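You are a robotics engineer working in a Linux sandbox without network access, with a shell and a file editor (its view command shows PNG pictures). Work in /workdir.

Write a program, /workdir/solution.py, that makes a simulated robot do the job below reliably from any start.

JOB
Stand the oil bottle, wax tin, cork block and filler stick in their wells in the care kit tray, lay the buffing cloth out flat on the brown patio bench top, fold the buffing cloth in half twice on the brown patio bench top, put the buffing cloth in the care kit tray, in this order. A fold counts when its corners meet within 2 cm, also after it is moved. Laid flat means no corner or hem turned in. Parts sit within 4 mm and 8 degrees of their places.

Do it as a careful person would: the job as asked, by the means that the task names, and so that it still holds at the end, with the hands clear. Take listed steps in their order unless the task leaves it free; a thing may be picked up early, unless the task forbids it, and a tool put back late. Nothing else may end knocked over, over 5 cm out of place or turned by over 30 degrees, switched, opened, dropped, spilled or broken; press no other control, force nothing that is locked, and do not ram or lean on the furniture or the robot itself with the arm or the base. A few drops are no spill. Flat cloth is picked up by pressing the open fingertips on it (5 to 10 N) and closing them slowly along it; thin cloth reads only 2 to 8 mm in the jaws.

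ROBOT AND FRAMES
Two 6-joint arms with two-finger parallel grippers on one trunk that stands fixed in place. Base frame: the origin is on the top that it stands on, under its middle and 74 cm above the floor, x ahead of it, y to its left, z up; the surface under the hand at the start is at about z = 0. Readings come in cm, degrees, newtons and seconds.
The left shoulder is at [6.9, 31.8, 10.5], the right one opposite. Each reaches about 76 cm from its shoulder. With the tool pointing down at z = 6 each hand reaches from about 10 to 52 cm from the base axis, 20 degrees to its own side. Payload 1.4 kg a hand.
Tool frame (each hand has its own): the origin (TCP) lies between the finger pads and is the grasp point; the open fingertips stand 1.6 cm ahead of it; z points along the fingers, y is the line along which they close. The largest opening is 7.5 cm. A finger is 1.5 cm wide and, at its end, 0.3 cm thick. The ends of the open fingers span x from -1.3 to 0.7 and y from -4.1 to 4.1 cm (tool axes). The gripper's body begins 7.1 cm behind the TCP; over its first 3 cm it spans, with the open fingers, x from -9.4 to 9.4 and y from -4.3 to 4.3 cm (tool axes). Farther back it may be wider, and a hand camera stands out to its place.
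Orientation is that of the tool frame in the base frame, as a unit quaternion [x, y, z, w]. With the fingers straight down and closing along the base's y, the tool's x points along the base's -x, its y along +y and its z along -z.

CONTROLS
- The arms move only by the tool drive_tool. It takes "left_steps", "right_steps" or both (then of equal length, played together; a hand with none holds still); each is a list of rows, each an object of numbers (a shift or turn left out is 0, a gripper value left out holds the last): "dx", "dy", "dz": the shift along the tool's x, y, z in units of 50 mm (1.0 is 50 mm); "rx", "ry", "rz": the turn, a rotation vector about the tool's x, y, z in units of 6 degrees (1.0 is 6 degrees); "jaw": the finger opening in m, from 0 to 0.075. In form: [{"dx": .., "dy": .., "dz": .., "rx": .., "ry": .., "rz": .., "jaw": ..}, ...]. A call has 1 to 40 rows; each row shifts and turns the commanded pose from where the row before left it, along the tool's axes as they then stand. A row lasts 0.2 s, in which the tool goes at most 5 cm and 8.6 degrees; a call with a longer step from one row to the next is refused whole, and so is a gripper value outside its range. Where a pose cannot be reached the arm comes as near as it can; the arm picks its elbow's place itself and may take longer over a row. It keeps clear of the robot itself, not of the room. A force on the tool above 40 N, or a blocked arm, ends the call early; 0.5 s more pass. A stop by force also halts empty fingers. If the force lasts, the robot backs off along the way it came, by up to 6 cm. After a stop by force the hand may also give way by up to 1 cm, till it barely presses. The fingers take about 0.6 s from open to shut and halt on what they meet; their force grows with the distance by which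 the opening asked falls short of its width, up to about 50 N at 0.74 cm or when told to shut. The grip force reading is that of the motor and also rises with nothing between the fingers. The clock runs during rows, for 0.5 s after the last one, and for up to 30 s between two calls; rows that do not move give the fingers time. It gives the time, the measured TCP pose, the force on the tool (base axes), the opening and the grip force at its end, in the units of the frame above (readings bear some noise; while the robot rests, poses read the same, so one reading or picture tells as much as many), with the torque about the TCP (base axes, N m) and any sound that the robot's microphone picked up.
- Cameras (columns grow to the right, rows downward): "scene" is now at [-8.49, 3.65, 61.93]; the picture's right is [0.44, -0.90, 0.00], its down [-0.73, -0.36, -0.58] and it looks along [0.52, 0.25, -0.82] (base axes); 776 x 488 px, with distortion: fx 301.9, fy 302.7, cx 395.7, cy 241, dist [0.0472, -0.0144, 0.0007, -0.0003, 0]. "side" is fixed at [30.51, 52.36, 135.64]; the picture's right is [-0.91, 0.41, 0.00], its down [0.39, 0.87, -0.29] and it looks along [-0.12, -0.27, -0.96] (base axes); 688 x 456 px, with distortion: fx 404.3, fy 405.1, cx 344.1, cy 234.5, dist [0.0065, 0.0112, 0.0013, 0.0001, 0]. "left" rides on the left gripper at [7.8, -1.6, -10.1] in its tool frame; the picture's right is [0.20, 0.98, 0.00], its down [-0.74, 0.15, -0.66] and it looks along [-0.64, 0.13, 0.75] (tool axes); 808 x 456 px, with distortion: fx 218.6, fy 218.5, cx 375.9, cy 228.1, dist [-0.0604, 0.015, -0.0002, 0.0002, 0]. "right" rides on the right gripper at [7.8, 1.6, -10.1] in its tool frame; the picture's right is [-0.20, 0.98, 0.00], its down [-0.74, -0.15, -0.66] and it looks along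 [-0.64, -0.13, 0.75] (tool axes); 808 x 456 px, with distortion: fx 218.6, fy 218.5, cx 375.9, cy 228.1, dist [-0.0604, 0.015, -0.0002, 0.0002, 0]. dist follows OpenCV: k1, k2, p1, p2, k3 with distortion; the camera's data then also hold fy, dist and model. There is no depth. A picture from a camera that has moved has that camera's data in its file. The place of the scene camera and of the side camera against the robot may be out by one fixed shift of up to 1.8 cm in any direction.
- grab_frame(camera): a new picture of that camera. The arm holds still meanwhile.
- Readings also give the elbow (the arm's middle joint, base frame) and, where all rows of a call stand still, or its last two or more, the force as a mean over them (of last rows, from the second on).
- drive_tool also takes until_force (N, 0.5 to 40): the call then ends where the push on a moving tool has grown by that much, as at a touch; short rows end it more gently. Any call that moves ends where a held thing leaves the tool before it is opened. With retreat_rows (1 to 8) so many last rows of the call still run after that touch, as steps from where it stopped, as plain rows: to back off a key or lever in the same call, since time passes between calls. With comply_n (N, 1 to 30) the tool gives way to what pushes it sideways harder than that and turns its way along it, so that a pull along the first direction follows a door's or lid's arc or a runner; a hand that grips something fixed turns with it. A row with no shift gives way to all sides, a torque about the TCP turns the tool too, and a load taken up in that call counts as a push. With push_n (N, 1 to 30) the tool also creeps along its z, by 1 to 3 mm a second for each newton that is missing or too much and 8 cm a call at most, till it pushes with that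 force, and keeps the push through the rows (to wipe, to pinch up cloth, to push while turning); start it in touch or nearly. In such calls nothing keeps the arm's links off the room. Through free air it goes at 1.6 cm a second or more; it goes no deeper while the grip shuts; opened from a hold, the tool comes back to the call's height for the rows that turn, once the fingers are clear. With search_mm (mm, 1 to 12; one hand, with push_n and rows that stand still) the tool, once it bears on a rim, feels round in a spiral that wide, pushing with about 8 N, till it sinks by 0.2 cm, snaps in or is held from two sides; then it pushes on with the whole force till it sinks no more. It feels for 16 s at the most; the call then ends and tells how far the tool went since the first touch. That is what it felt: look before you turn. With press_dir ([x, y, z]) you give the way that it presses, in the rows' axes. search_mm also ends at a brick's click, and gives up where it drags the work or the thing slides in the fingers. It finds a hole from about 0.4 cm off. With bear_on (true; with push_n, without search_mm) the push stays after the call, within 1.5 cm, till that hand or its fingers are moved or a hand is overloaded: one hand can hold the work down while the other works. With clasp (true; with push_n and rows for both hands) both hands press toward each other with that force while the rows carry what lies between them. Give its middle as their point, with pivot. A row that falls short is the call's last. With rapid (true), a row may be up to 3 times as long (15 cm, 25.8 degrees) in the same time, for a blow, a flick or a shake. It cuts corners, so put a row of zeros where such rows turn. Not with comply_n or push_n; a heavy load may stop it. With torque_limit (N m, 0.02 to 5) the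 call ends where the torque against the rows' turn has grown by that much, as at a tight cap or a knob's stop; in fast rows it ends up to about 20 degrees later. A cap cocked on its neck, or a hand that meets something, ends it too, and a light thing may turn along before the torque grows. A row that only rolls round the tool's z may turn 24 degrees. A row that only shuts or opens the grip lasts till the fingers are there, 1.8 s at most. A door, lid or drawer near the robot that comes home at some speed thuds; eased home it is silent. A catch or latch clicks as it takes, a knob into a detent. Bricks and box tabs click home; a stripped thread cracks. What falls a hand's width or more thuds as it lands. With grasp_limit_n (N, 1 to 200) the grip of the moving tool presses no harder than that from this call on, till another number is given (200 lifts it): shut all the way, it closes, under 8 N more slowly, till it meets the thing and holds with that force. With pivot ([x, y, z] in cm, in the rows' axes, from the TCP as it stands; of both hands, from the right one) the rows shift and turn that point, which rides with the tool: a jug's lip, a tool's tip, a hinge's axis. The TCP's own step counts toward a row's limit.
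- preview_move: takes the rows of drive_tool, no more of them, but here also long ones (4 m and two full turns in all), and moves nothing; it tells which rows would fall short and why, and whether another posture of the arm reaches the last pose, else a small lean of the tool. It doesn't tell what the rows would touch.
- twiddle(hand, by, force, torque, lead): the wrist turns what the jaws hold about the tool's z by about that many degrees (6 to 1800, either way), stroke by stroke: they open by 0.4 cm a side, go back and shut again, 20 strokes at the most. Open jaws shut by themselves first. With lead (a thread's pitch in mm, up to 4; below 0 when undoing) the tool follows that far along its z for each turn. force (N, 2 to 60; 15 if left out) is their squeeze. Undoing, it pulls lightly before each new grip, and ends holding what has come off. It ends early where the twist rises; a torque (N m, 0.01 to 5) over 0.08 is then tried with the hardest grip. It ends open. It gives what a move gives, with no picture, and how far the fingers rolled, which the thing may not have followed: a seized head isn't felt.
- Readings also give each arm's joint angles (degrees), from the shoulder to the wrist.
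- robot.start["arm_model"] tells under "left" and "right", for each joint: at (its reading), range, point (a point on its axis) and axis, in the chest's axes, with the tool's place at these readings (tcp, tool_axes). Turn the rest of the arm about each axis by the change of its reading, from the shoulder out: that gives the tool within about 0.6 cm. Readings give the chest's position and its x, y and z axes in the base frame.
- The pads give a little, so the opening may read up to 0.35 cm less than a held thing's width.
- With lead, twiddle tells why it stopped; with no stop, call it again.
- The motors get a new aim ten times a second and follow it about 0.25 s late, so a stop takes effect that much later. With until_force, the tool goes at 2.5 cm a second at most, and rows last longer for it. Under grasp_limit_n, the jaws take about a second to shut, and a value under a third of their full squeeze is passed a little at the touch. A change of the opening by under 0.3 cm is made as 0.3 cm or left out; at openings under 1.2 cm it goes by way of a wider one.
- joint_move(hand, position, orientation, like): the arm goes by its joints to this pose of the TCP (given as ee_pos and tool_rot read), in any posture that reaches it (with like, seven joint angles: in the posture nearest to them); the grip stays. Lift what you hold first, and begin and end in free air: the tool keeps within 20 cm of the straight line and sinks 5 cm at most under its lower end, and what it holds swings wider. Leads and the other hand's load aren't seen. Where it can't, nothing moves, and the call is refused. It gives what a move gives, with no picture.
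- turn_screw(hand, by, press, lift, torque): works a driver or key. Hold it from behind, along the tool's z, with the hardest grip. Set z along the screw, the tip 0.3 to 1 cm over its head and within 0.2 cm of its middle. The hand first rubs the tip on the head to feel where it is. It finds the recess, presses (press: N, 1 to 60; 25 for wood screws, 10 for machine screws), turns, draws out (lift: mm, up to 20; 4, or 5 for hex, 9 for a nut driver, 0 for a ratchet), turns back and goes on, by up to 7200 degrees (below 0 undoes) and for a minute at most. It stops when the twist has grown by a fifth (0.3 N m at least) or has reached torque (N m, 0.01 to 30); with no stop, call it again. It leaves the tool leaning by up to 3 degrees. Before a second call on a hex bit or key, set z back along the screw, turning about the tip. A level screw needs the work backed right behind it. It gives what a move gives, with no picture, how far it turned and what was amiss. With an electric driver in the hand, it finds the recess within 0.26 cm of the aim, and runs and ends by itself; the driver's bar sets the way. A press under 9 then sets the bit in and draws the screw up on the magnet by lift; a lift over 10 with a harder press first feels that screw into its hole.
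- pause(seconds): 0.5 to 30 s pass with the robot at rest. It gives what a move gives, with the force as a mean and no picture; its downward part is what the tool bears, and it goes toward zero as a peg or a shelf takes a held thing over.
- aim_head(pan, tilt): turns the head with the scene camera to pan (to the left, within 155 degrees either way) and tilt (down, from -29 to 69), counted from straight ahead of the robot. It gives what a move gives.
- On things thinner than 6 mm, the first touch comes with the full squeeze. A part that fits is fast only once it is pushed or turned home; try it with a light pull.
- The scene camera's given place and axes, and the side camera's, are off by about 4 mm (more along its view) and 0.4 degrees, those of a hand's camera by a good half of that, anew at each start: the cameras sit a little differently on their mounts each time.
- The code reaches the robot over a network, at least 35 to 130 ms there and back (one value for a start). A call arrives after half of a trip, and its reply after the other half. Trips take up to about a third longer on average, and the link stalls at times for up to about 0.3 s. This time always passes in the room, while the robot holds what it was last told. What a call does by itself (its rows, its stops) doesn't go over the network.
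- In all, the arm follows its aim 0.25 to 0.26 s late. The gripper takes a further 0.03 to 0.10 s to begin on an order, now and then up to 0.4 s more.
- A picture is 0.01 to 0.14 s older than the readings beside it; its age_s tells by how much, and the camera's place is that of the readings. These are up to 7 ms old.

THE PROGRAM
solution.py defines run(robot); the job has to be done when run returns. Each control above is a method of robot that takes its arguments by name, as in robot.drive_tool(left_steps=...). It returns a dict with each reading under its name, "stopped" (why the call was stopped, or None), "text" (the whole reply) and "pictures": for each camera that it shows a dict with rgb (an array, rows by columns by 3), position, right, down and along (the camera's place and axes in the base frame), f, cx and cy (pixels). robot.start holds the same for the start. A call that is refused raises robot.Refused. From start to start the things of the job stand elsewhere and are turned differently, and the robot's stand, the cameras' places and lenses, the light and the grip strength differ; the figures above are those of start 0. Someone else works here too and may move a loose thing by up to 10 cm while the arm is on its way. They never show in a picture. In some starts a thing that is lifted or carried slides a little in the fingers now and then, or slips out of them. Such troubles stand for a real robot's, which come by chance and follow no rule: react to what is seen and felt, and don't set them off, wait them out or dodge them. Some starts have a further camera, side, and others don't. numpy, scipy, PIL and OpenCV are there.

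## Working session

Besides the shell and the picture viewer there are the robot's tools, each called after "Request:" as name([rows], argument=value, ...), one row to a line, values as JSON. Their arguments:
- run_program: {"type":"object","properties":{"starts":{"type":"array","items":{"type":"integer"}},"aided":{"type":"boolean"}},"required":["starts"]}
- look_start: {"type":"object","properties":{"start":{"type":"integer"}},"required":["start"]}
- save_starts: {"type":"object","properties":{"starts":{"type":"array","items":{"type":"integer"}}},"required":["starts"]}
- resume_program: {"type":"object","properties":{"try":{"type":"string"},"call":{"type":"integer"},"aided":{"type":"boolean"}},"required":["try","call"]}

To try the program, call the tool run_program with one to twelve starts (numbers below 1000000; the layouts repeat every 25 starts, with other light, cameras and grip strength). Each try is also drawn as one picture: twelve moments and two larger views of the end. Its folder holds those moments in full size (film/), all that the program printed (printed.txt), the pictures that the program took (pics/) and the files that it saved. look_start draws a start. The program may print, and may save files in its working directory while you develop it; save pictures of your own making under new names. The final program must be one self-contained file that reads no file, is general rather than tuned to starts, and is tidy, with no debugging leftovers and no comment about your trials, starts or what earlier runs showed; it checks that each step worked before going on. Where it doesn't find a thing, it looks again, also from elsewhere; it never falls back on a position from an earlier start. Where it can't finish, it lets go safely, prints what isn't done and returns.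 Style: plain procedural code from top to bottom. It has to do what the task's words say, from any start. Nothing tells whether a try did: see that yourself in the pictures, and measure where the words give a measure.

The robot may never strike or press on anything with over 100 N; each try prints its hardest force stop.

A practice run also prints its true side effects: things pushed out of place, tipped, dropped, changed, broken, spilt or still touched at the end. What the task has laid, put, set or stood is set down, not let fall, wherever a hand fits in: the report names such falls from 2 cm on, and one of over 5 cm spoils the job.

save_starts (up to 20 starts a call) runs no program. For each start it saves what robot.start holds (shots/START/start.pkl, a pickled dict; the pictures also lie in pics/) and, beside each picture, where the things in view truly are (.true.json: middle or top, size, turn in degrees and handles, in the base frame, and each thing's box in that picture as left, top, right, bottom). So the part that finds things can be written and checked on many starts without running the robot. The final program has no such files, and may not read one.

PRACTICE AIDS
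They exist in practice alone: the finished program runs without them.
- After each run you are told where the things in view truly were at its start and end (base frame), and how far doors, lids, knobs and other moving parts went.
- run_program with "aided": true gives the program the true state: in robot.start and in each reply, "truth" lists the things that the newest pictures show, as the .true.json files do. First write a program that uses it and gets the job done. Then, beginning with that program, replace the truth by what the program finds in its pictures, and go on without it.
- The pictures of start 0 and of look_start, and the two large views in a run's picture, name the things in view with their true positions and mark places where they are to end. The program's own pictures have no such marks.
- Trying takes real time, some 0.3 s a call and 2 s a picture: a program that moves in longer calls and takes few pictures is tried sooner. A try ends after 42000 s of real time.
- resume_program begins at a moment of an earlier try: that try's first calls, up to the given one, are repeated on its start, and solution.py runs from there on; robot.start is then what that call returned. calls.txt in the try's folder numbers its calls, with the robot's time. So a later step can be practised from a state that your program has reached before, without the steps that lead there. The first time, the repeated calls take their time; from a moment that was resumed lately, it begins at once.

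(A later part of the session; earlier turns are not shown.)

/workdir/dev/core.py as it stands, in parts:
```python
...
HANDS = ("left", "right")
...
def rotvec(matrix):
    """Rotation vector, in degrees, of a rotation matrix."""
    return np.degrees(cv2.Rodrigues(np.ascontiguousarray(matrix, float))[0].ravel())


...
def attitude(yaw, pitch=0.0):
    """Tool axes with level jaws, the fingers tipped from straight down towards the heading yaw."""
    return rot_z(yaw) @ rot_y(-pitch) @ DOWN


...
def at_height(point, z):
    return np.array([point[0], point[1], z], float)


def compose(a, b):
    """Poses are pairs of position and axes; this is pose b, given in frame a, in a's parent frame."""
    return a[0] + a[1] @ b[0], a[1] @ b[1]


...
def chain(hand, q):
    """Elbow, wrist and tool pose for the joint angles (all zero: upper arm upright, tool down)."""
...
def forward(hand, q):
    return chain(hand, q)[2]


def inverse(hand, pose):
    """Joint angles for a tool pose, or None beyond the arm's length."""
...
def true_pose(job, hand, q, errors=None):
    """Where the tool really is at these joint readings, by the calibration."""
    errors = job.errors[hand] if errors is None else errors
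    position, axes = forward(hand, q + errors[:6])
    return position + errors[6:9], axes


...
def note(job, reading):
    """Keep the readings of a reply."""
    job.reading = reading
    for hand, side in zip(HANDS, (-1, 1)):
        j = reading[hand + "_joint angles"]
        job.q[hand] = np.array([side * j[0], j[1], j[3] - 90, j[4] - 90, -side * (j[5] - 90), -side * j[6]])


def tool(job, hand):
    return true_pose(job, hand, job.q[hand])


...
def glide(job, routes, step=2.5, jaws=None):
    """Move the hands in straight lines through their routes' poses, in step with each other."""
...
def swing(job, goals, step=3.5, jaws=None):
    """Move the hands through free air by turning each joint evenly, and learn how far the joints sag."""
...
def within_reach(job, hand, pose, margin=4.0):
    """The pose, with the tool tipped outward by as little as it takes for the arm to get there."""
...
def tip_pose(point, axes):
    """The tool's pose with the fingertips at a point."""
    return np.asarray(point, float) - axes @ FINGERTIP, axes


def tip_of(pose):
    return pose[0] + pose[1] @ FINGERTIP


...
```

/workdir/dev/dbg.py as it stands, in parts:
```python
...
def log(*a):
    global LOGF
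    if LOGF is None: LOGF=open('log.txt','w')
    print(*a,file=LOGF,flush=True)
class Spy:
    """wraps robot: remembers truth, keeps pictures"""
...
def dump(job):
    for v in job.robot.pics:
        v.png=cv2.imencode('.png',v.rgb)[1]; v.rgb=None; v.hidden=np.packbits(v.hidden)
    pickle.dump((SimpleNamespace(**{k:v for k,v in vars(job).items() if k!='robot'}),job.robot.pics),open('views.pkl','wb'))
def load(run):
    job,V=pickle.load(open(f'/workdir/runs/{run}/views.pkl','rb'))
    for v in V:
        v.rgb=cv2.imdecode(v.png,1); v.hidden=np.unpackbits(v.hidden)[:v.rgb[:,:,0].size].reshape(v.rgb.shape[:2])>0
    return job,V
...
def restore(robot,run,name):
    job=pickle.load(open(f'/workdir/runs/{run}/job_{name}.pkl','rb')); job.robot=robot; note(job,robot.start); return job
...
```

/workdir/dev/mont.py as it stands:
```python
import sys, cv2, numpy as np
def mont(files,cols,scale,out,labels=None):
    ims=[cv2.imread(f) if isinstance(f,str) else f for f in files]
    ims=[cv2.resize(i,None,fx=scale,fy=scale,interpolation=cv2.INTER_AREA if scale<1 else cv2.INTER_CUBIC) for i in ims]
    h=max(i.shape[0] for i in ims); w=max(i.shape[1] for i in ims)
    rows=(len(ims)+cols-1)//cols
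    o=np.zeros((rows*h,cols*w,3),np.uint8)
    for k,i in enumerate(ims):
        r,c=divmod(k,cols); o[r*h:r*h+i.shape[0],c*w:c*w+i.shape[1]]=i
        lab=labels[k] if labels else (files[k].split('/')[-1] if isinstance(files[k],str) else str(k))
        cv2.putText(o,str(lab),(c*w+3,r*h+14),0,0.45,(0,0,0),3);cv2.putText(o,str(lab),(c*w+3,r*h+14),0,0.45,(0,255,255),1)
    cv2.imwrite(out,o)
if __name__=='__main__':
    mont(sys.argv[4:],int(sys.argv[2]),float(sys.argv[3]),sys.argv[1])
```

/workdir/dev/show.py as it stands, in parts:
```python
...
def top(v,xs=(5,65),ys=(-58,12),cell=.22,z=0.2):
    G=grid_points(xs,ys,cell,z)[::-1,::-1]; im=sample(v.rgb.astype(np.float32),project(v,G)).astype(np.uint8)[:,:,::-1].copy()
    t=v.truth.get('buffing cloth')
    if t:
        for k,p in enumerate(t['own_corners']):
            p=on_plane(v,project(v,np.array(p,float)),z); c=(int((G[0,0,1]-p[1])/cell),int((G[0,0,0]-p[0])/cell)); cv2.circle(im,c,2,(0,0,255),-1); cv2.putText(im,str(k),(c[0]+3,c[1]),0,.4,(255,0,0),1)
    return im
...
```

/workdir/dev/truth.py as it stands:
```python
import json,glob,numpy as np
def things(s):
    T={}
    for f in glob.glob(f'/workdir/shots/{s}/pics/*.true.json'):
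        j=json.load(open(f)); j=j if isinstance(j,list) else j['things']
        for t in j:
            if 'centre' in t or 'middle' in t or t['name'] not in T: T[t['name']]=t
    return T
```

View /workdir/start0/pics/000_scene.png

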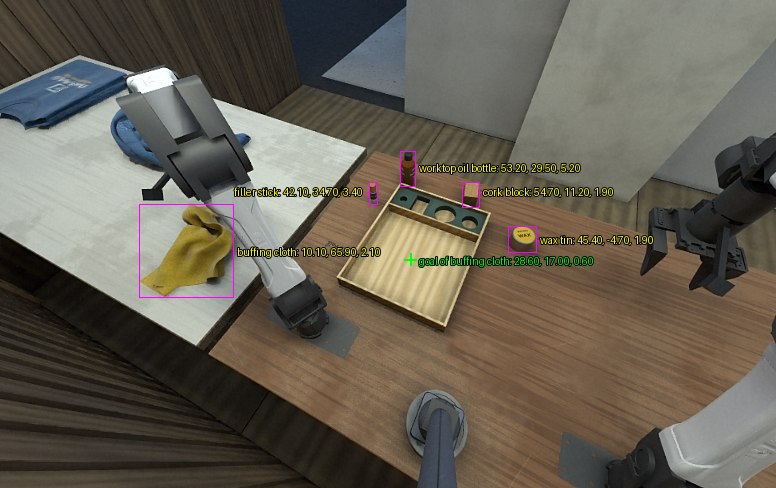

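View /workdir/start0/pics/000_side.png

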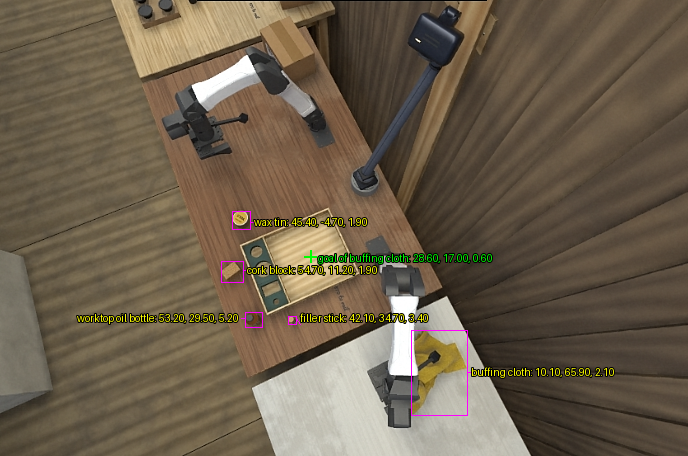

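```bash
cd /workdir; python3 -c "
import sys; sys.path.insert(0,'dev')
from truth import things
for k,v in things(0).items(): print(v)
import numpy as np
for s in range(25):
    t=things(s)['buffing cloth']; C=np.array(t['own_corners']); c=np.array(t.get('middle',t.get('centre')))
    print(s,c,(C-[c[0],c[1],0]).round(1).tolist(),t['lies_open'])
"; cat runs/016_start46/printed.txt | head -30
```

```text
{'name': 'worktop oil bottle', 'centre': [53.2, 29.5, 5.2], 'size': [3.9, 3.9, 10.4], 'yaw': -67.0, 'tilt': 0, 'foot_top_z': [0.0, 10.4], 'box': [82, 289, 160, 361]}
{'name': 'wax tin', 'centre': [45.4, -4.7, 1.9], 'size': [5.4, 5.4, 3.8], 'yaw': -56.0, 'tilt': 0, 'foot_top_z': [0.0, 3.8]}
{'name': 'cork block', 'centre': [54.7, 11.2, 1.9], 'size': [3.6, 5.6, 3.8], 'yaw': -75.0, 'tilt': 0, 'foot_top_z': [0.0, 3.8], 'box': [-57, 291, 57, 321]}
{'name': 'filler stick', 'centre': [42.1, 34.7, 3.4], 'size': [1.8, 1.8, 6.8], 'yaw': 131.0, 'tilt': 0, 'foot_top_z': [0.0, 6.8], 'box': [100, 258, 156, 307]}
{'name': 'buffing cloth', 'centre': [10.1, 65.9, 2.1], 'corners': [[22.6, 69.8, 0.1], [19.0, 75.7, 0.8], [-2.6, 70.9, 0.1], [4.7, 54.9, 2.5]], 'top_z': 7.3, 'own_corners': [[22.6, 69.8, 0.1], [10.0, 71.5, 0.1], [-2.6, 70.9, 0.1], [6.6, 54.9, 0.1]], 'lies_open': 0.23, 'box': [265, -18, 502, 199]}
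{'name': 'brown patio bench top', 'top': [27.0, -15.0, 0.0], 'size': [118.0, 68.0], 'yaw': -90.0}
{'name': 'care kit tray', 'top': [28.6, 17.0, 0.6], 'size': [24.0, 23.6], 'yaw': -90.0}
0 [10.1 65.9  2.1] [[12.5, 3.9, 0.1], [-0.1, 5.6, 0.1], [-12.7, 5.0, 0.1], [-3.5, -11.0, 0.1]] 0.23
1 [ 6.2 59.4  2. ] [[12.5, 2.8, 0.4], [-0.2, 4.6, 0.1], [-12.7, 4.0, 0.1], [-4.5, -10.1, 0.1]] 0.21
2 [ 3.6 62.9  2.3] [[11.6, 2.6, 0.2], [-0.5, 5.3, 0.1], [-11.8, 2.8, -0.8], [-4.0, -7.7, 0.1]] 0.18
3 [12.  70.8  2. ] [[13.5, 4.1, 0.3], [1.2, 4.9, 0.1], [-10.3, 7.5, 0.1], [-4.9, -7.3, 0.3]] 0.24
4 [ 5.6 63.   1.8] [[12.7, 2.6, 0.3], [0.4, 4.8, 0.1], [-11.9, 5.9, 0.1], [-5.1, -12.8, 0.1]] 0.23
5 [ 9.4 66.1  2.1] [[13.1, 2.4, 0.4], [0.8, 4.6, 0.1], [-12.5, 2.9, 0.1], [-4.1, -10.0, 0.1]] 0.2
6 [ 7.4 60.4  2.1] [[12.7, 4.2, 0.2], [0.0, 4.9, 0.1], [-12.9, 4.9, 0.1], [-4.6, -9.6, 0.1]] 0.21
7 [13.4 66.2  1.8] [[12.6, 3.6, 0.3], [0.0, 5.5, 0.1], [-13.9, 4.0, 0.1], [-4.3, -6.4, 0.4]] 0.25
8 [ 1.6 58.6  2.2] [[12.7, 3.8, 0.4], [0.8, 6.3, 0.1], [-10.7, 5.1, 0.1], [-5.2, -9.0, 0.1]] 0.21
9 [13.7 60.1  1.9] [[12.9, 3.5, 0.1], [0.4, 6.1, 0.1], [-9.8, 6.7, 0.1], [-6.0, -8.7, 0.2]] 0.22
10 [ 4.4 58.5  1.7] [[12.4, 5.2, 0.2], [-0.1, 5.6, 0.1], [-13.2, 2.8, 0.0], [-3.0, -7.9, 0.1]] 0.25
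11 [14.3 58.5  2. ] [[11.5, 2.5, 0.5], [-0.7, 4.6, 0.1], [-12.0, 4.0, 0.1], [-4.7, -9.0, 0.1]] 0.21
12 [ 0.2 52.2  2.1] [[12.1, 2.5, 0.1], [0.1, 5.1, 0.1], [-11.6, 5.3, 0.1], [-6.3, -8.4, 0.2]] 0.21
13 [14.4 60.8  2.2] [[12.7, 4.5, 0.2], [-0.4, 4.8, 0.1], [-12.9, 3.0, 0.2], [-4.2, -7.8, 0.1]] 0.2
14 [ 3.9 57.7  2. ] [[13.4, 2.6, 0.1], [0.3, 4.4, 0.1], [-12.3, 5.8, 0.1], [-3.5, -8.1, 0.1]] 0.21
15 [ 8.  64.9  1.9] [[12.4, 2.7, 0.6], [0.2, 5.5, 0.1], [-12.0, 5.8, 0.1], [-5.1, -9.3, 0.1]] 0.23
16 [ 7.5 63.5  2.1] [[11.7, 3.7, 0.1], [-0.5, 6.0, 0.1], [-10.7, 6.1, 0.3], [-4.2, -8.9, 0.2]] 0.23
17 [13.7 58.   1.8] [[12.9, 3.2, 0.2], [-0.3, 4.3, 0.1], [-13.8, 4.5, 0.1], [-4.5, -8.5, 0.1]] 0.25
18 [11.4 66.7  2.1] [[12.7, 2.2, 0.2], [0.1, 5.6, 0.1], [-9.3, 7.9, 0.1], [-6.0, -8.3, 0.1]] 0.21
19 [ 7.1 63.3  2. ] [[11.6, 4.8, 0.2], [-2.0, 5.6, 0.1], [-12.0, 5.0, 0.1], [-5.1, -9.1, 0.1]] 0.22
20 [ 6.5 66.5  2.2] [[12.2, 1.1, 0.4], [-0.4, 4.3, 0.1], [-13.3, 3.5, 0.1], [-1.3, -10.9, 0.1]] 0.2
21 [ 3.2 60.   2. ] [[13.7, 3.7, 0.3], [0.4, 4.4, 0.1], [-13.2, 3.0, -1.0], [-4.9, -9.6, 0.1]] 0.24
22 [12.6 64.3  1.9] [[12.3, 2.9, 0.3], [-0.1, 5.1, 0.1], [-12.2, 1.7, 0.1], [-4.1, -10.1, 0.2]] 0.21
23 [14.9 65.5  2. ] [[11.8, 1.7, 0.3], [0.9, 4.6, 0.1], [-13.2, 5.4, 0.1], [-3.3, -8.2, 0.3]] 0.22
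24 [11.  64.   1.9] [[13.6, 2.7, 0.4], [1.7, 5.8, 0.1], [-10.0, 8.3, 0.1], [-4.7, -11.9, 0.1]] 0.24
```

```bash
cd /workdir; python3 dev/show.py 016 flat,up,laid,b 5 1.3; ls runs/016_start46 runs/016_start46/pics runs/016_start46/film; tail -12 runs/016_start46/calls.txt | cut -c1-200; which gcc g++ cc; python3 -c "import mujoco" 
```

```text
runs/016_start46:
calls.txt
film
film.png
job_flat.pkl
log.txt
pics
printed.txt
solution.py
views.pkl

runs/016_start46/film:
00_0s.png
01_11s.png
02_31s.png
03_44s.png
04_59s.png
05_70s.png
06_90s.png
07_104s.png
08_119s.png
09_132s.png
10_158s.png
11_162s.png

runs/016_start46/pics:
086_side.json
086_side.png
090_side.json
090_side.png
091_scene.json
091_scene.png
097_right.json
097_right.png
101_right.json
101_right.png
102_side.json
102_side.png
106_side.json
106_side.png
108_side.json
108_side.png
109_left.json
109_left.png
110_right.json
110_right.png
114_left.json
114_left.png
115_right.json
115_right.png
117_side.json
117_side.png
118_scene.json
118_scene.png
84 149.6 s grab_frame
85 153.8 s drive_tool
86 153.9 s grab_frame
87 154.0 s grab_frame
88 154.2 s grab_frame
89 155.7 s drive_tool
90 157.5 s drive_tool
91 157.6 s grab_frame
92 157.7 s grab_frame
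93 161.4 s drive_tool
94 161.5 s grab_frame
95 161.6 s grab_framewhich: no gcc in (/usr/local/sbin:/usr/local/bin:/usr/sbin:/usr/bin:/sbin:/bin)
which: no g++ in (/usr/local/sbin:/usr/local/bin:/usr/sbin:/usr/bin:/sbin:/bin)
which: no cc in (/usr/local/sbin:/usr/local/bin:/usr/sbin:/usr/bin:/sbin:/bin)
```

View /workdir/dev/m1.png

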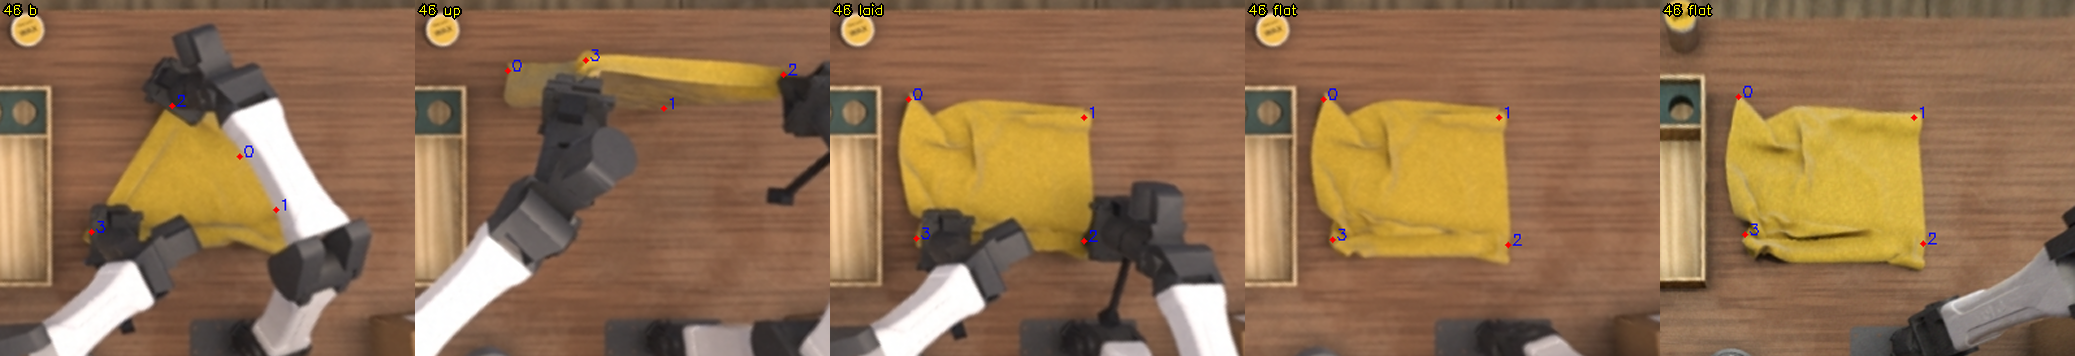

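```bash
cd /workdir; ls runs/017_start46/pics | grep png; python3 -c "
import cv2,numpy as np,glob
fs=['runs/016_start46/pics/109_left.png','runs/016_start46/pics/110_right.png']+sorted(glob.glob('runs/017_start46/pics/*_left.png'))[:1]+sorted(glob.glob('runs/017_start46/pics/*_right.png'))[:1]
ims=[cv2.resize(cv2.imread(f)[90:330,200:560],None,fx=2.2,fy=2.2,interpolation=cv2.INTER_CUBIC) for f in fs]
cv2.imwrite('dev/m2.png',np.vstack([np.hstack(ims[:2]),np.hstack(ims[2:4])]))
"
```

```text
120_scene.png
121_side.png
127_left.png
135_right.png
139_side.png
143_scene.png
146_side.png
147_left.png
148_right.png
153_side.png
154_scene.png
```

View /workdir/dev/m2.png

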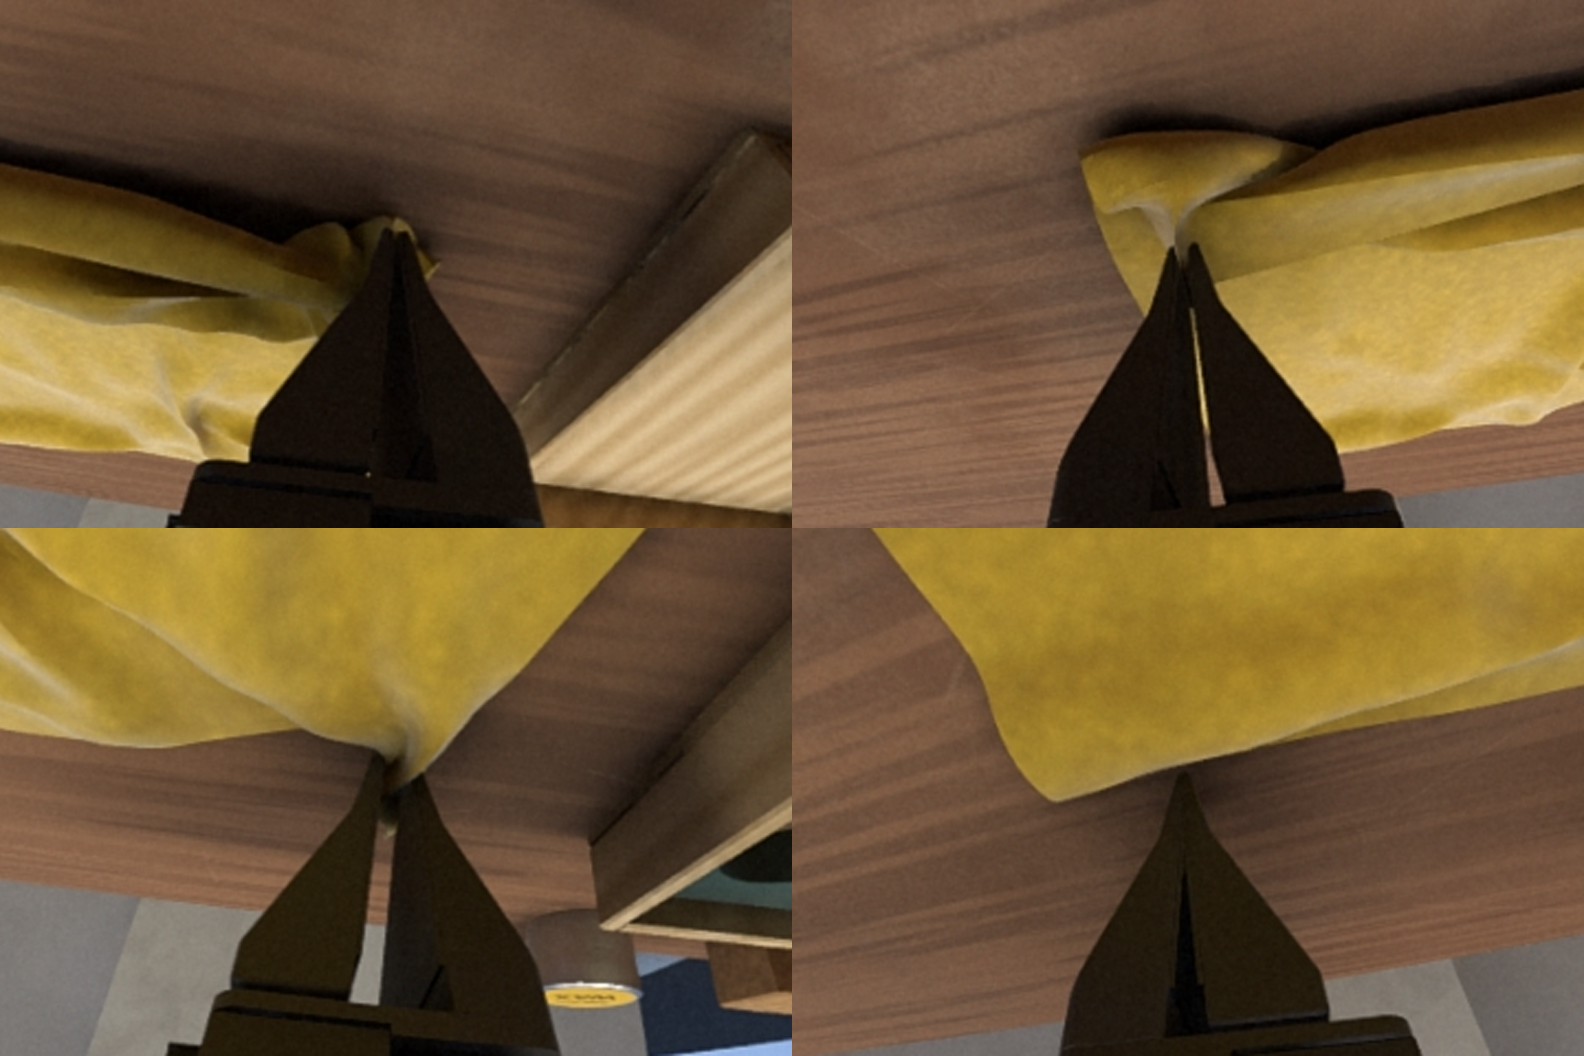

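```bash
cd /workdir; cat > dev/t17.py <<'E'
import sys; sys.path.insert(0,'/workdir/dev')
from dbg import *
from show import top
job,V=load('017_start46')
for v in V:
    print(v.cam,v.tag,[tip_of(true_pose(job,h,v.arms[h])).round(1) for h in HANDS],[chain(h,v.arms[h])[1].round(0) for h in HANDS],v.truth['buffing cloth']['own_corners'],v.reading['right_force'])
E
python3 dev/t17.py; sed -n 96,125p runs/017_start46/calls.txt | tr '\n' ';'
```

```text
side  [array([37.3, 30. , 24.9]), array([ 17.4, -59.2,  23. ])] [array([32., 30., 50.]), array([ 16., -51.,  48.])] [[48.2, -1.3, 0.7], [45.2, -31.0, 0.1], [23.7, -32.5, 0.3], [24.7, -2.5, 1.4]] [-0.3, 3.7, -5.0]
left shut [array([46.6, -3.2,  0.7]), array([ 17.5, -59.3,  23.1])] [array([43., -1., 26.]), array([ 16., -51.,  48.])] [[48.8, -3.2, 1.2], [45.3, -31.0, 0.1], [23.8, -32.5, 0.3], [24.1, -1.5, 1.9]] [-1.3, 2.9, -3.4]
right shut [array([46.3, -3. ,  2.8]), array([ 45.7, -28.2,  -0.3])] [array([43., -1., 28.]), array([ 49., -28.,  26.])] [[48.7, -3.1, 3.5], [45.3, -31.0, 0.1], [23.8, -32.5, 0.3], [24.2, -1.5, 1.9]] [2.5, -1.1, 6.6]
side up [array([47.7, -4.1, 32.4]), array([ 48. , -25. ,  33.5])] [array([32.,  8., 48.]), array([ 33., -27.,  54.])] [[48.6, -3.8, 34.7], [55.0, -5.2, 0.4], [35.8, -19.8, 0.3], [48.1, -0.2, 1.8]] [0.7, 0.6, -1.6]
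scene taut [array([47.7, -4. , 32.5]), array([ 48.3, -28.9,  34. ])] [array([32.,  8., 48.]), array([ 33., -30.,  54.])] [[48.6, -3.7, 34.7], [55.0, -5.1, 0.4], [35.8, -19.8, 0.3], [47.6, -0.1, 1.7]] [-1.6, 0.2, -2.9]
side laid [array([19.6, -3.4,  4.1]), array([ 19.7, -28.5,   5. ])] [array([21., -2., 30.]), array([ 21., -29.,  32.])] [[22.1, -2.8, 4.7], [47.6, 1.5, 0.1], [37.4, -19.4, 0.4], [40.7, 1.6, 0.1]] [2.6, -1.9, 2.1]
left held [array([19.8, -3.7,  4.2]), array([ 19.7, -28.5,   5. ])] [array([21., -3., 30.]), array([ 21., -29.,  32.])] [[22.1, -2.9, 4.7], [47.5, 1.5, 0.1], [37.4, -19.4, 0.4], [40.7, 1.6, 0.1]] [2.6, -1.9, 2.1]
right held [array([19.8, -3.7,  4.2]), array([ 20. , -28.5,   5. ])] [array([21., -3., 30.]), array([ 21., -29.,  32.])] [[22.1, -2.9, 4.7], [47.5, 1.5, 0.1], [37.4, -19.4, 0.4], [40.7, 1.6, 0.1]] [2.6, -1.9, 2.1]
side flat [array([37.5, 30. , 26. ]), array([ 17.4, -59.2,  24.2])] [array([32., 30., 51.]), array([ 15., -51.,  49.])] [[13.1, -0.1, 2.0], [47.7, 1.5, 0.1], [37.4, -19.4, 0.4], [40.7, 1.6, 0.1]] [-0.9, 4.4, -4.8]
scene flat [array([37.5, 30. , 26. ]), array([ 17.4, -59.2,  24.2])] [array([32., 30., 51.]), array([ 15., -51.,  49.])] [[13.1, -0.1, 2.0], [47.7, 1.5, 0.1], [37.4, -19.4, 0.4], [40.7, 1.6, 0.1]] [-0.9, 4.4, -4.8]
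96 161.7 s grab_frame;97 165.4 s drive_tool;98 168.3 s drive_tool;99 169.7 s drive_tool;100 172.1 s drive_tool;101 172.2 s grab_frame;102 173.4 s drive_tool;103 174.3 s joint_move;104 178.1 s drive_tool;105 180.7 s drive_tool;106 182.1 s drive_tool;107 183.9 s drive_tool;108 184.0 s grab_frame;109 185.3 s drive_tool;110 186.1 s joint_move;111 190.1 s drive_tool;112 190.2 s grab_frame;113 193.2 s drive_tool;114 194.1 s joint_move;115 194.2 s grab_frame;116 199.0 s drive_tool;117 201.4 s drive_tool;118 201.5 s grab_frame;119 201.7 s grab_frame;120 201.8 s grab_frame;121 203.5 s drive_tool;122 205.3 s drive_tool;123 208.9 s drive_tool;124 209.0 s grab_frame;125 209.1 s grab_frame;
```

```bash
cd /workdir; cat > dev/t17.py <<'E'
import sys; sys.path.insert(0,'/workdir/dev')
from dbg import *
from show import top
job,V=load('017_start46')
job2,V2=load('016_start46')
ims=[top(v,(35,55),(-40,-15),.05) for v in (V2[-1],V[2])]
cv2.imwrite('dev/m2.png',np.hstack(ims))
print(job.scene_error,job.errors)
E
python3 dev/t17.py
```

```text
[ 1.94  0.32  0.57  0.    0.08 -0.09] {'left': array([ 1.13,  0.56, -3.89,  1.46, -0.24, -0.85, -0.87, -0.69, -1.  , -0.01, -0.09, -0.01, -0.59, -0.79,  0.08]), 'right': array([-0.18, -0.8 ,  4.06, -5.85, -0.29,  0.91, -1.2 ,  0.16,  1.02,  0.22, -0.17, -0.23,  0.14, -0.23,  0.13])}
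```

View /workdir/dev/m2.png

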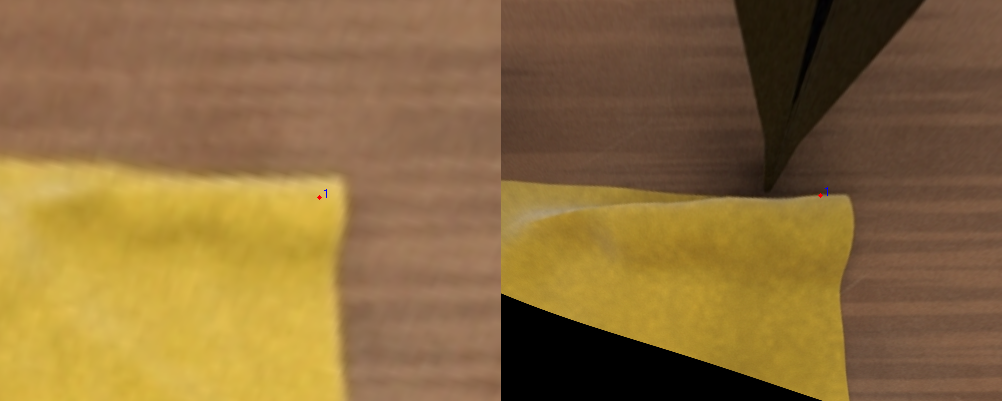

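```bash
cd /workdir; cat >> dev/dbg.py <<'E'
_send=core.send; TRACE=[]
def send(job,commands,jaws=None,**o):
    _send(job,commands,jaws,**o)
    for h in commands: TRACE.append((h,inverse(h,job.command[h]),job.q[h].copy(),np.r_[job.reading[h+'_force'],job.reading[h+'_wrist_torque']]))
core.send=send
E
cat > solution.py <<'E'
import sys; sys.path.insert(0,'/workdir/dev')
from dbg import *
def run(robot):
    job=restore(Spy(robot),'016_start46','flat')
    try:
        for h,p,yaw,pitch in (('right',(30,-50),-40,5),('right',(52,-45),-20,20),('right',(45,-45),30,10)):
            ax=attitude(yaw,pitch)
            swing(job,{h:within_reach(job,h,tip_pose(at_height(p,8),ax))},jaws={h:4})
            for z in (3,1,.5,0,-.5,-1,-1.5,-2,-3,-2,-1,0,1,3):
                glide(job,{h:[tip_pose(at_height(p,z),ax)]},1.5)
                note(job,job.robot.pause(seconds=.5)); TRACE.append((h,inverse(h,job.command[h]),job.q[h].copy(),np.r_[job.reading[h+'_force'],job.reading[h+'_wrist_torque']]))
                log(z,tip_of(tool(job,h)),TRACE[-1][1]-TRACE[-1][2],TRACE[-1][3])
            glide(job,{h:[within_reach(job,h,tip_pose(at_height(p,9),ax))]})
    except Trouble as e: log('TROUBLE',e)
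    finally: dump(job); pickle.dump(TRACE,open('trace.pkl','wb'))
E
```

```text
(no output)
```

Request:
resume_program(try="016_start46", call=95, aided=true)

```text
start 46: the program ran to its end; ended at 282 s after 90 calls; force stops 0; side effects: none; picture: runs/018_start46/film.png
truly, at the start (base frame, cm): worktop oil bottle middle [52.4, 38.5, 5.2], turned -26.0 degrees; wax tin middle [58.3, 8.0, 1.9], turned -71.0 degrees; cork block middle [56.2, 18.0, 1.9], turned 177.0 degrees; filler stick middle [44.3, 40.6, 3.4], turned -152.0 degrees; buffing cloth middle [3.2, 60.0, 2.0], its own corners [[16.9, 63.7, 0.3], [3.6, 64.4, 0.1], [-10.0, 63.0, -1.0], [-1.7, 50.4, 0.1]], 24% lying open; brown patio bench top top [27.0, -15.0, 0.0], turned -90.0 degrees; care kit tray top [28.6, 17.0, 0.6], turned -90.0 degrees; care kit tray middle [32.5, 17.0, 1.8], turned 90.0 degrees
truly, at the end (base frame, cm): worktop oil bottle middle [52.4, 38.5, 5.2], turned -26.0 degrees; wax tin middle [58.3, 8.0, 1.9], turned -71.0 degrees; cork block middle [56.2, 18.0, 1.9], turned 177.0 degrees; filler stick middle [44.3, 40.6, 3.4], turned -152.0 degrees; buffing cloth middle [31.5, -15.6, 0.6], its own corners [[48.2, -1.3, 0.7], [45.2, -31.0, 0.1], [23.7, -32.5, 0.3], [24.7, -2.5, 1.4]], 65% lying open; brown patio bench top top [27.0, -15.0, 0.0], turned -90.0 degrees; care kit tray top [28.6, 17.0, 0.6], turned -90.0 degrees; care kit tray middle [32.5, 17.0, 1.8], turned 90.0 degrees; care kit carton middle [4.5, -61.0, 5.5], turned 96.0 degrees
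```

```bash
cd /workdir; cat runs/018_start46/log.txt | head -30; cat > dev/t18.py <<'E'
import sys; sys.path.insert(0,'/workdir/dev')
from dbg import *
T=pickle.load(open('runs/018_start46/trace.pkl','rb'))
def jac(h,q):
    p,R=forward(h,q); J=np.zeros((6,6))
    for i in range(6):
        d=np.zeros(6); d[i]=.01; p2,R2=forward(h,q+d); J[:3,i]=(p2-p)/100/np.radians(.01); J[3:,i]=rotvec(R2@R.T)/.01
    return J
E=np.array([c-q for h,c,q,w in T]); Tq=np.array([jac(h,q).T@w for h,c,q,w in T])
for i in range(6):
    a=np.polyfit(E[:,i],Tq[:,i],1); print(i,a,np.degrees(a[0]),np.std(np.polyval(a,E[:,i])-Tq[:,i]),np.ptp(E[:,i]))
E
python3 dev/t18.py
```

```text
3 [ 31.04 -50.37   3.84] [-1.22  0.08  4.05 -2.61  0.73  1.62] [ 0.1   0.1   2.6  -0.02  0.12 -0.02]
1 [ 31.01 -50.34   1.69] [-1.22 -0.16  4.07 -2.8   0.73  1.62] [ 1.    0.    1.8  -0.03  0.05 -0.05]
0.5 [ 31.07 -50.39   1.4 ] [-1.22 -1.88  3.93 -2.66  0.73  1.62] [ 3.3  -3.4   0.7  -0.03  0.09 -0.06]
0 [ 31.16 -50.49   1.26] [-1.22 -1.45  4.26 -3.03  0.73  1.32] [ 1.9  -1.    0.4  -0.01  0.08 -0.07]
-0.5 [ 30.95 -50.33   0.15] [-1.22  0.04  3.77 -2.69  0.73  1.32] [ 0.7   0.3   2.5   0.02  0.07 -0.03]
-1 [ 31.13 -50.47   0.06] [-1.22 -1.63  4.06 -2.84  0.73  1.32] [ 3.2  -2.4   1.5   0.01  0.07  0.  ]
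-1.5 [ 31.05 -50.48  -0.23] [-1.12  0.5   4.72 -3.9   0.73  1.32] [ 3.2  -1.4   9.   -0.13  0.17 -0.05]
-2 [ 31.11 -50.45  -0.29] [-1.22  0.9   5.27 -4.85  0.73  1.32] [ 3.6  -1.7  11.3  -0.14  0.16 -0.01]
-3 [ 31.1  -50.45  -0.27] [-1.22  2.37  5.8  -6.44  0.73  1.32] [ 1.8  -1.2  15.6  -0.21  0.23 -0.01]
-2 [ 31.12 -50.47  -0.23] [-1.22  1.    5.27 -4.85  0.73  1.32] [ 1.1  -1.    9.4  -0.12  0.15 -0.01]
-1 [ 31.09 -50.44  -0.22] [-1.22 -2.13  4.06 -2.74  0.73  1.32] [ 3.1  -2.1   0.1  -0.02  0.08  0.01]
0 [ 30.21 -49.75   0.17] [-1.22 -2.55  2.86 -1.77  0.73  1.32] [ 1.4  -0.3  -1.9  -0.09 -0.02 -0.03]
1 [ 30.62 -50.07   0.91] [-1.22 -2.8   2.67 -1.8   0.73  1.32] [ 1.4   0.8  -2.7  -0.06 -0.02 -0.03]
3 [ 30.95 -50.24   3.6 ] [-1.32 -3.16  3.03 -1.95  0.73  1.42] [ 0.2   0.1  -3.2  -0.07 -0.03 -0.03]
3 [ 53.03 -45.44   3.3 ] [-0.59 -4.74  7.39 -4.48  0.75  0.89] [10.2  -1.7   1.9   0.02  0.06 -0.07]
1 [ 53.38 -45.34   2.22] [-0.05 -3.97  8.01 -4.97  0.75 -0.29] [ 6.3  -2.4   1.1  -0.04  0.09  0.  ]
0.5 [ 53.1  -45.53   1.32] [-0.49 -3.55  6.38 -3.86  0.65  0.79] [ 8.5  -2.3   1.   -0.01  0.04 -0.06]
0 [ 53.21 -45.25   0.86] [-0.05 -3.4   6.22 -3.74  0.65 -0.19] [ 4.2  -0.7   0.6  -0.03  0.05  0.03]
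-0.5 [ 53.3  -45.51   0.76] [-0.59 -3.04  6.42 -3.81  0.75  1.09] [ 5.5  -1.5   0.8  -0.02  0.06 -0.08]
-1 [ 53.55 -45.4    0.72] [-0.05 -2.76  6.9  -4.06  0.65  0.79] [ 5.2  -1.3   1.5  -0.04  0.06 -0.12]
-1.5 [ 53.36 -45.58   0.19] [-0.49 -2.46  6.34 -3.91  0.65 -0.29] [ 4.7  -1.3   1.2  -0.03  0.08  0.01]
-2 [ 53.48 -45.36  -0.05] [-0.05 -2.05  6.16 -3.84  0.65  0.89] [ 3.5  -2.    3.1  -0.03  0.11 -0.08]
-3 [ 53.96 -45.78  -0.17] [-0.49  0.18  8.1  -4.97  0.65 -0.39] [ 3.9  -0.6  12.7  -0.18  0.14  0.01]
-2 [ 53.84 -45.48  -0.13] [-0.05 -2.75  7.16 -3.84  0.65  0.89] [ 6.5  -2.6   3.2  -0.1   0.06 -0.06]
-1 [ 53.65 -45.68   0.14] [-0.49 -3.26  6.4  -2.86  0.65 -0.29] [ 6.1  -2.3   0.8  -0.06 -0.04  0.05]
0 [ 53.18 -45.18   0.74] [-0.15 -3.9   6.92 -2.88  0.65  0.89] [ 5.9  -3.4  -0.1  -0.02 -0.07 -0.05]
1 [ 53.22 -45.48   1.1 ] [-0.59 -4.47  6.41 -3.27  0.75 -0.29] [ 2.6  -1.8  -1.6  -0.09 -0.06  0.03]
3 [ 52.73 -45.04   2.66] [-0.15 -5.34  7.19 -3.42  0.65  0.89] [ 4.7  -2.   -1.   -0.07 -0.07 -0.06]
3 [ 46.26 -45.41   3.42] [-0.86 -4.45  6.82 -3.89  1.1   1.11] [ 7.7  -3.3   1.7  -0.03  0.12 -0.05]
1 [ 46.29 -45.42   1.8 ] [-0.86 -3.5   6.14 -3.55  1.1   1.11] [ 7.1  -2.2   1.3  -0.02  0.08 -0.06]
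0 [-0.17 -0.07] -9.69743630121302 0.2715557633704953 1.2970577716962453
1 [-0.61 -2.53] -34.74795445432735 1.189880693497061 7.9511400251768265
2 [-0.28  0.06] -15.973200765265963 1.2973012165876652 8.211135015645521
3 [-0.01 -0.93] -0.792533453220281 0.8668672807049137 5.106269838633537
4 [-0.08  0.02] -4.590110801779717 0.11757965502191313 1.6999999999994557
5 [-0.05  0.07] -3.001855796100045 0.09466908178019943 2.2591795582013967
```

```bash
cd /workdir; cat >> dev/t18.py <<'E'
job=pickle.load(open('runs/016_start46/job_flat.pkl','rb')); print('sag',job.sag)
def err(D): return np.array([inverse(h,compose((D[:3],rot(D[3:6])),forward(h,c)))-q for h,c,q,w in T])
def res(x): return ((Tq+np.radians(err(x[:6]))*x[6:12])/[1,1,1,.3,.2,.1]).ravel()
f=least_squares(res,np.r_[np.zeros(6),80,80,80,10,10,10]); print(f.x,f.fun.reshape(-1,6).std(0))
e=err(f.x[:6])
for k in range(0,len(T),4): print(e[k],Tq[k])
E
python3 dev/t18.py | tail -26
```

```text
5 [-0.05  0.07] -3.001855796100045 0.09466908178019943 2.2591795582013967
sag {'left': array([ 0.01, -0.18,  0.16, -0.33, -0.03, -0.18]), 'right': array([-0.14, -0.11, -0.08, -0.25, -0.08,  0.09])}
[ 36.8    1.23  40.52  53.71  24.65 -63.63   0.06  22.34   1.28  -2.15   0.01   0.15] [0.28 0.82 1.34 2.65 0.61 0.98]
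[-71.73   0.05  59.75  -3.17  -7.    -0.49] [-0.14 -0.97 -0.81  0.05 -0.12 -0.  ]
[-78.87   3.11  61.45  -8.85 -13.05   3.07] [ 0.15 -0.59 -0.6  -0.11  0.05 -0.08]
[-78.55   0.71  60.69  -7.04 -12.73   3.1 ] [ 0.05 -0.22 -0.7  -0.44  0.   -0.09]
[-79.84   1.46  61.05  -8.56 -13.73   3.95] [ 0.02 -0.75 -1.57 -0.87 -0.02 -0.01]
[-83.59   7.81  64.09 -16.76 -16.79   5.75] [ 0.27 -3.83 -3.56 -0.55 -0.04 -0.05]
[-83.59   7.91  64.09 -16.76 -16.79   5.75] [-0.05 -3.02 -2.38 -0.03 -0.18  0.  ]
[-78.57  -0.38  59.28  -5.75 -12.8    2.75] [ 0.17  0.39 -0.12 -0.46  0.04 -0.06]
[-75.1   -2.67  57.91  -2.31  -9.98   0.95] [ 0.04  0.91  0.58 -0.2  -0.01 -0.04]
[-50.84  -0.8   77.77 -28.89  22.8  -14.22] [ 0.65 -1.42 -2.9  -2.48  0.22 -0.16]
[-47.91   2.28  75.9  -30.34  24.13 -16.98] [ 0.13 -1.12 -2.52 -2.13  0.02 -0.09]
[-46.75   3.57  75.7  -31.32  24.85 -17.88] [ 0.03 -0.8  -1.68 -1.35 -0.02 -0.09]
[-45.31   4.96  75.43 -32.57  25.4  -20.55] [ 0.1  -0.94 -1.59 -1.15 -0.02  0.01]
[-40.33  10.09  77.61 -38.63  28.64 -24.49] [ 0.32 -6.45 -4.69 -1.39 -0.08  0.04]
[-45.99   3.75  75.58 -30.94  25.07 -19.89] [-0.13 -1.02 -2.04 -1.66 -0.08  0.06]
[-48.61   0.98  76.07 -29.28  23.93 -17.49] [-0.43  0.44 -0.41 -0.77 -0.21  0.08]
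[-56.25  -4.    76.57 -21.1   20.96  -4.03] [ 0.36 -0.83 -2.07 -1.94  0.01  0.21]
[-49.21   1.95  72.03 -26.12  25.82 -11.11] [ 0.12 -0.99 -2.25 -1.74 -0.02  0.17]
[-47.78   3.24  72.24 -27.68  26.31 -13.86] [ 0.18 -1.12 -2.03 -1.4  -0.05  0.23]
[-46.36   4.55  72.39 -29.14  27.2  -13.76] [-0.03 -0.77 -1.38 -0.94 -0.08  0.11]
[-42.08   8.97  72.98 -34.11  30.53 -16.07] [ 0.43 -3.08 -1.61  0.28  0.14 -0.09]
[-44.69   5.45  72.25 -30.61  28.01 -15.07] [ 0.52 -2.39 -3.26 -1.84  0.16  0.21]
[-47.5    2.75  71.73 -25.94  26.69 -11.61] [-0.42 -1.05 -2.28 -1.77 -0.24  0.22]
[-51.21  -0.08  70.91 -22.75  24.07  -9.83] [ 0.07  0.91  0.69  0.1  -0.02  0.02]
```

```bash
cd /workdir; cat > dev/t18.py <<'E'
import sys; sys.path.insert(0,'/workdir/dev')
from dbg import *
T=pickle.load(open('runs/018_start46/trace.pkl','rb'))
def jac(h,q):
    p,R=forward(h,q); J=np.zeros((6,6))
    for i in range(6):
        d=np.zeros(6); d[i]=.01; p2,R2=forward(h,q+d); J[:3,i]=(p2-p)/100/np.radians(.01); J[3:,i]=rotvec(R2@R.T)/.01
    return J
E=np.array([c-q for h,c,q,w in T]); Tq=np.array([jac(h,q).T@w for h,c,q,w in T])
for k in range(1,29,2): print(E[k],Tq[k], forward('right',T[k][1])[0]-forward('right',T[k][2])[0], rotvec(forward('right',T[k][1])[1]@forward('right',T[k][2])[1].T))
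for k in range(30,58,2): print(E[k],Tq[k], forward('right',T[k][1])[0]-forward('right',T[k][2])[0], rotvec(forward('right',T[k][1])[1]@forward('right',T[k][2])[1].T))
E
python3 dev/t18.py | tail -30
```

```text
[-1.32  0.08  4.05 -2.91  0.73  1.62] [ 0.07 -0.82 -0.67  0.04  0.02 -0.1 ] [-1.13  0.06 -1.7 ] [1.27 0.53 0.33]
[-1.22 -0.16  4.27 -3.1   0.73  1.62] [ 0.01 -0.48 -0.4   0.04 -0.04 -0.05] [-1.21  0.19 -1.63] [1.15 0.38 0.42]
[-1.32 -1.88  4.23 -2.86  0.73  1.62] [-0.17 -0.51 -1.67 -1.14 -0.13 -0.01] [-1.12  0.05 -0.69] [ 0.15 -0.8   0.34]
[-1.22 -1.45  4.36 -3.03  0.73  1.52] [-0.01 -0.17 -0.45 -0.26 -0.02 -0.06] [-1.14  0.14 -0.97] [ 0.4  -0.49  0.34]
[-1.22  0.04  3.87 -2.89  0.73  1.32] [ 0.14 -0.77 -0.7  -0.04  0.06 -0.03] [-1.18  0.2  -1.54] [1.16 0.37 0.12]
[-1.22 -1.63  4.16 -2.84  0.73  1.32] [ 0.02 -0.43 -1.32 -0.84 -0.05 -0.03] [-1.11  0.14 -0.77] [ 0.29 -0.65  0.14]
[-1.22  0.5   4.72 -3.9   0.73  1.32] [ 0.4  -2.59 -2.43 -0.37  0.06 -0.05] [-1.34  0.32 -2.13] [1.34 0.61 0.13]
[-1.22  0.9   5.27 -4.95  0.73  1.32] [-0.06 -3.56 -3.   -0.21 -0.2  -0.01] [-1.32  0.31 -2.58] [1.28 0.53 0.13]
[-1.22  2.37  5.8  -6.44  0.73  1.32] [-0.03 -5.01 -3.76  0.12 -0.27 -0.02] [-1.33  0.32 -3.61] [1.59 0.92 0.13]
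[-1.22  1.    5.27 -4.85  0.73  1.32] [-0.11 -2.89 -2.26  0.01 -0.17  0.02] [-1.36  0.34 -2.63] [1.4  0.68 0.13]
[-1.22 -2.13  4.06 -2.74  0.73  1.32] [-0.1  -0.86 -1.55 -0.78 -0.12 -0.03] [-1.04  0.08 -0.45] [-0.02 -1.05  0.14]
[-1.22 -2.55  2.86 -1.47  0.73  1.32] [-0.14  0.75  0.16 -0.42 -0.11 -0.01] [-0.86 -0.04  0.24] [-0.2  -1.34  0.12]
[-1.22 -2.9   2.67 -1.7   0.73  1.32] [ 0.08  0.58  0.58  0.09  0.01 -0.03] [-0.67 -0.2   0.47] [-0.69 -1.92  0.13]
[-1.32 -3.16  2.93 -1.75  0.73  1.42] [ 0.09  1.    0.73 -0.12  0.   -0.02] [-0.8  -0.19  0.49] [-0.73 -1.96  0.13]
[-0.02 -3.14  8.83 -5.78 -0.45 -0.09] [-0.54  1.86  3.04  2.82 -0.14  0.13] [-0.45 -0.01 -1.4 ] [-0.41  0.04 -0.25]
[-0.59 -4.74  7.39 -4.48  0.75  0.89] [ 0.65 -1.42 -2.9  -2.48  0.22 -0.16] [-0.86 -0.1   0.47] [-0.15 -1.87  0.49]
[-0.05 -3.97  8.01 -4.97  0.75 -0.29] [-0.21 -0.91 -1.91 -1.59 -0.13  0.02] [-0.91  0.49 -0.43] [ 0.49 -1.13 -0.09]
[-0.49 -3.55  6.38 -3.86  0.65  0.79] [ 0.13 -1.12 -2.52 -2.13  0.02 -0.09] [-0.89 -0.02 -0.03] [ 0.03 -1.09  0.46]
[-0.05 -3.4   6.22 -3.74  0.65 -0.19] [ 0.32 -0.59 -1.24 -1.    0.06  0.01] [-0.76  0.41 -0.06] [ 0.37 -1.09 -0.02]
[-0.59 -3.04  6.42 -3.81  0.75  1.09] [ 0.03 -0.8  -1.68 -1.35 -0.02 -0.09] [-1.06 -0.05 -0.46] [ 0.21 -0.51  0.68]
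[-0.05 -2.76  6.9  -4.06  0.65  0.79] [ 0.03 -1.12 -1.81 -1.3  -0.04 -0.12] [-1.09  0.43 -0.91] [ 0.36 -0.04  0.91]
[-0.49 -2.46  6.34 -3.91  0.65 -0.29] [ 0.1  -0.94 -1.59 -1.15 -0.02  0.01] [-1.05  0.12 -0.88] [ 0.67 -0.25 -0.55]
[-0.05 -2.05  6.16 -3.84  0.65  0.89] [-0.51 -1.75 -1.87 -0.97 -0.23 -0.03] [-1.    0.39 -1.13] [0.39 0.16 1.  ]
[-0.49  0.18  8.1  -4.97  0.65 -0.39] [ 0.32 -6.45 -4.69 -1.39 -0.08  0.04] [-2.01  0.43 -3.83] [ 1.72  2.92 -0.65]
[-0.05 -2.75  7.16 -3.84  0.65  0.89] [-0.34 -2.16 -2.8  -1.78 -0.22 -0.01] [-1.35  0.5  -1.05] [0.47 0.45 1.  ]
[-0.49 -3.26  6.4  -2.86  0.65 -0.29] [-0.13 -1.02 -2.04 -1.66 -0.08  0.06] [-1.36  0.21 -0.31] [ 0.76  0.04 -0.55]
[-0.15 -3.9   6.92 -2.88  0.65  0.89] [-0.8  -0.57 -1.79 -1.68 -0.26  0.  ] [-1.4   0.43 -0.05] [0.37 0.02 0.89]
[-0.59 -4.47  6.41 -3.27  0.75 -0.29] [-0.43  0.44 -0.41 -0.77 -0.21  0.08] [-1.    0.04  0.68] [ 0.36 -1.51 -0.63]
```

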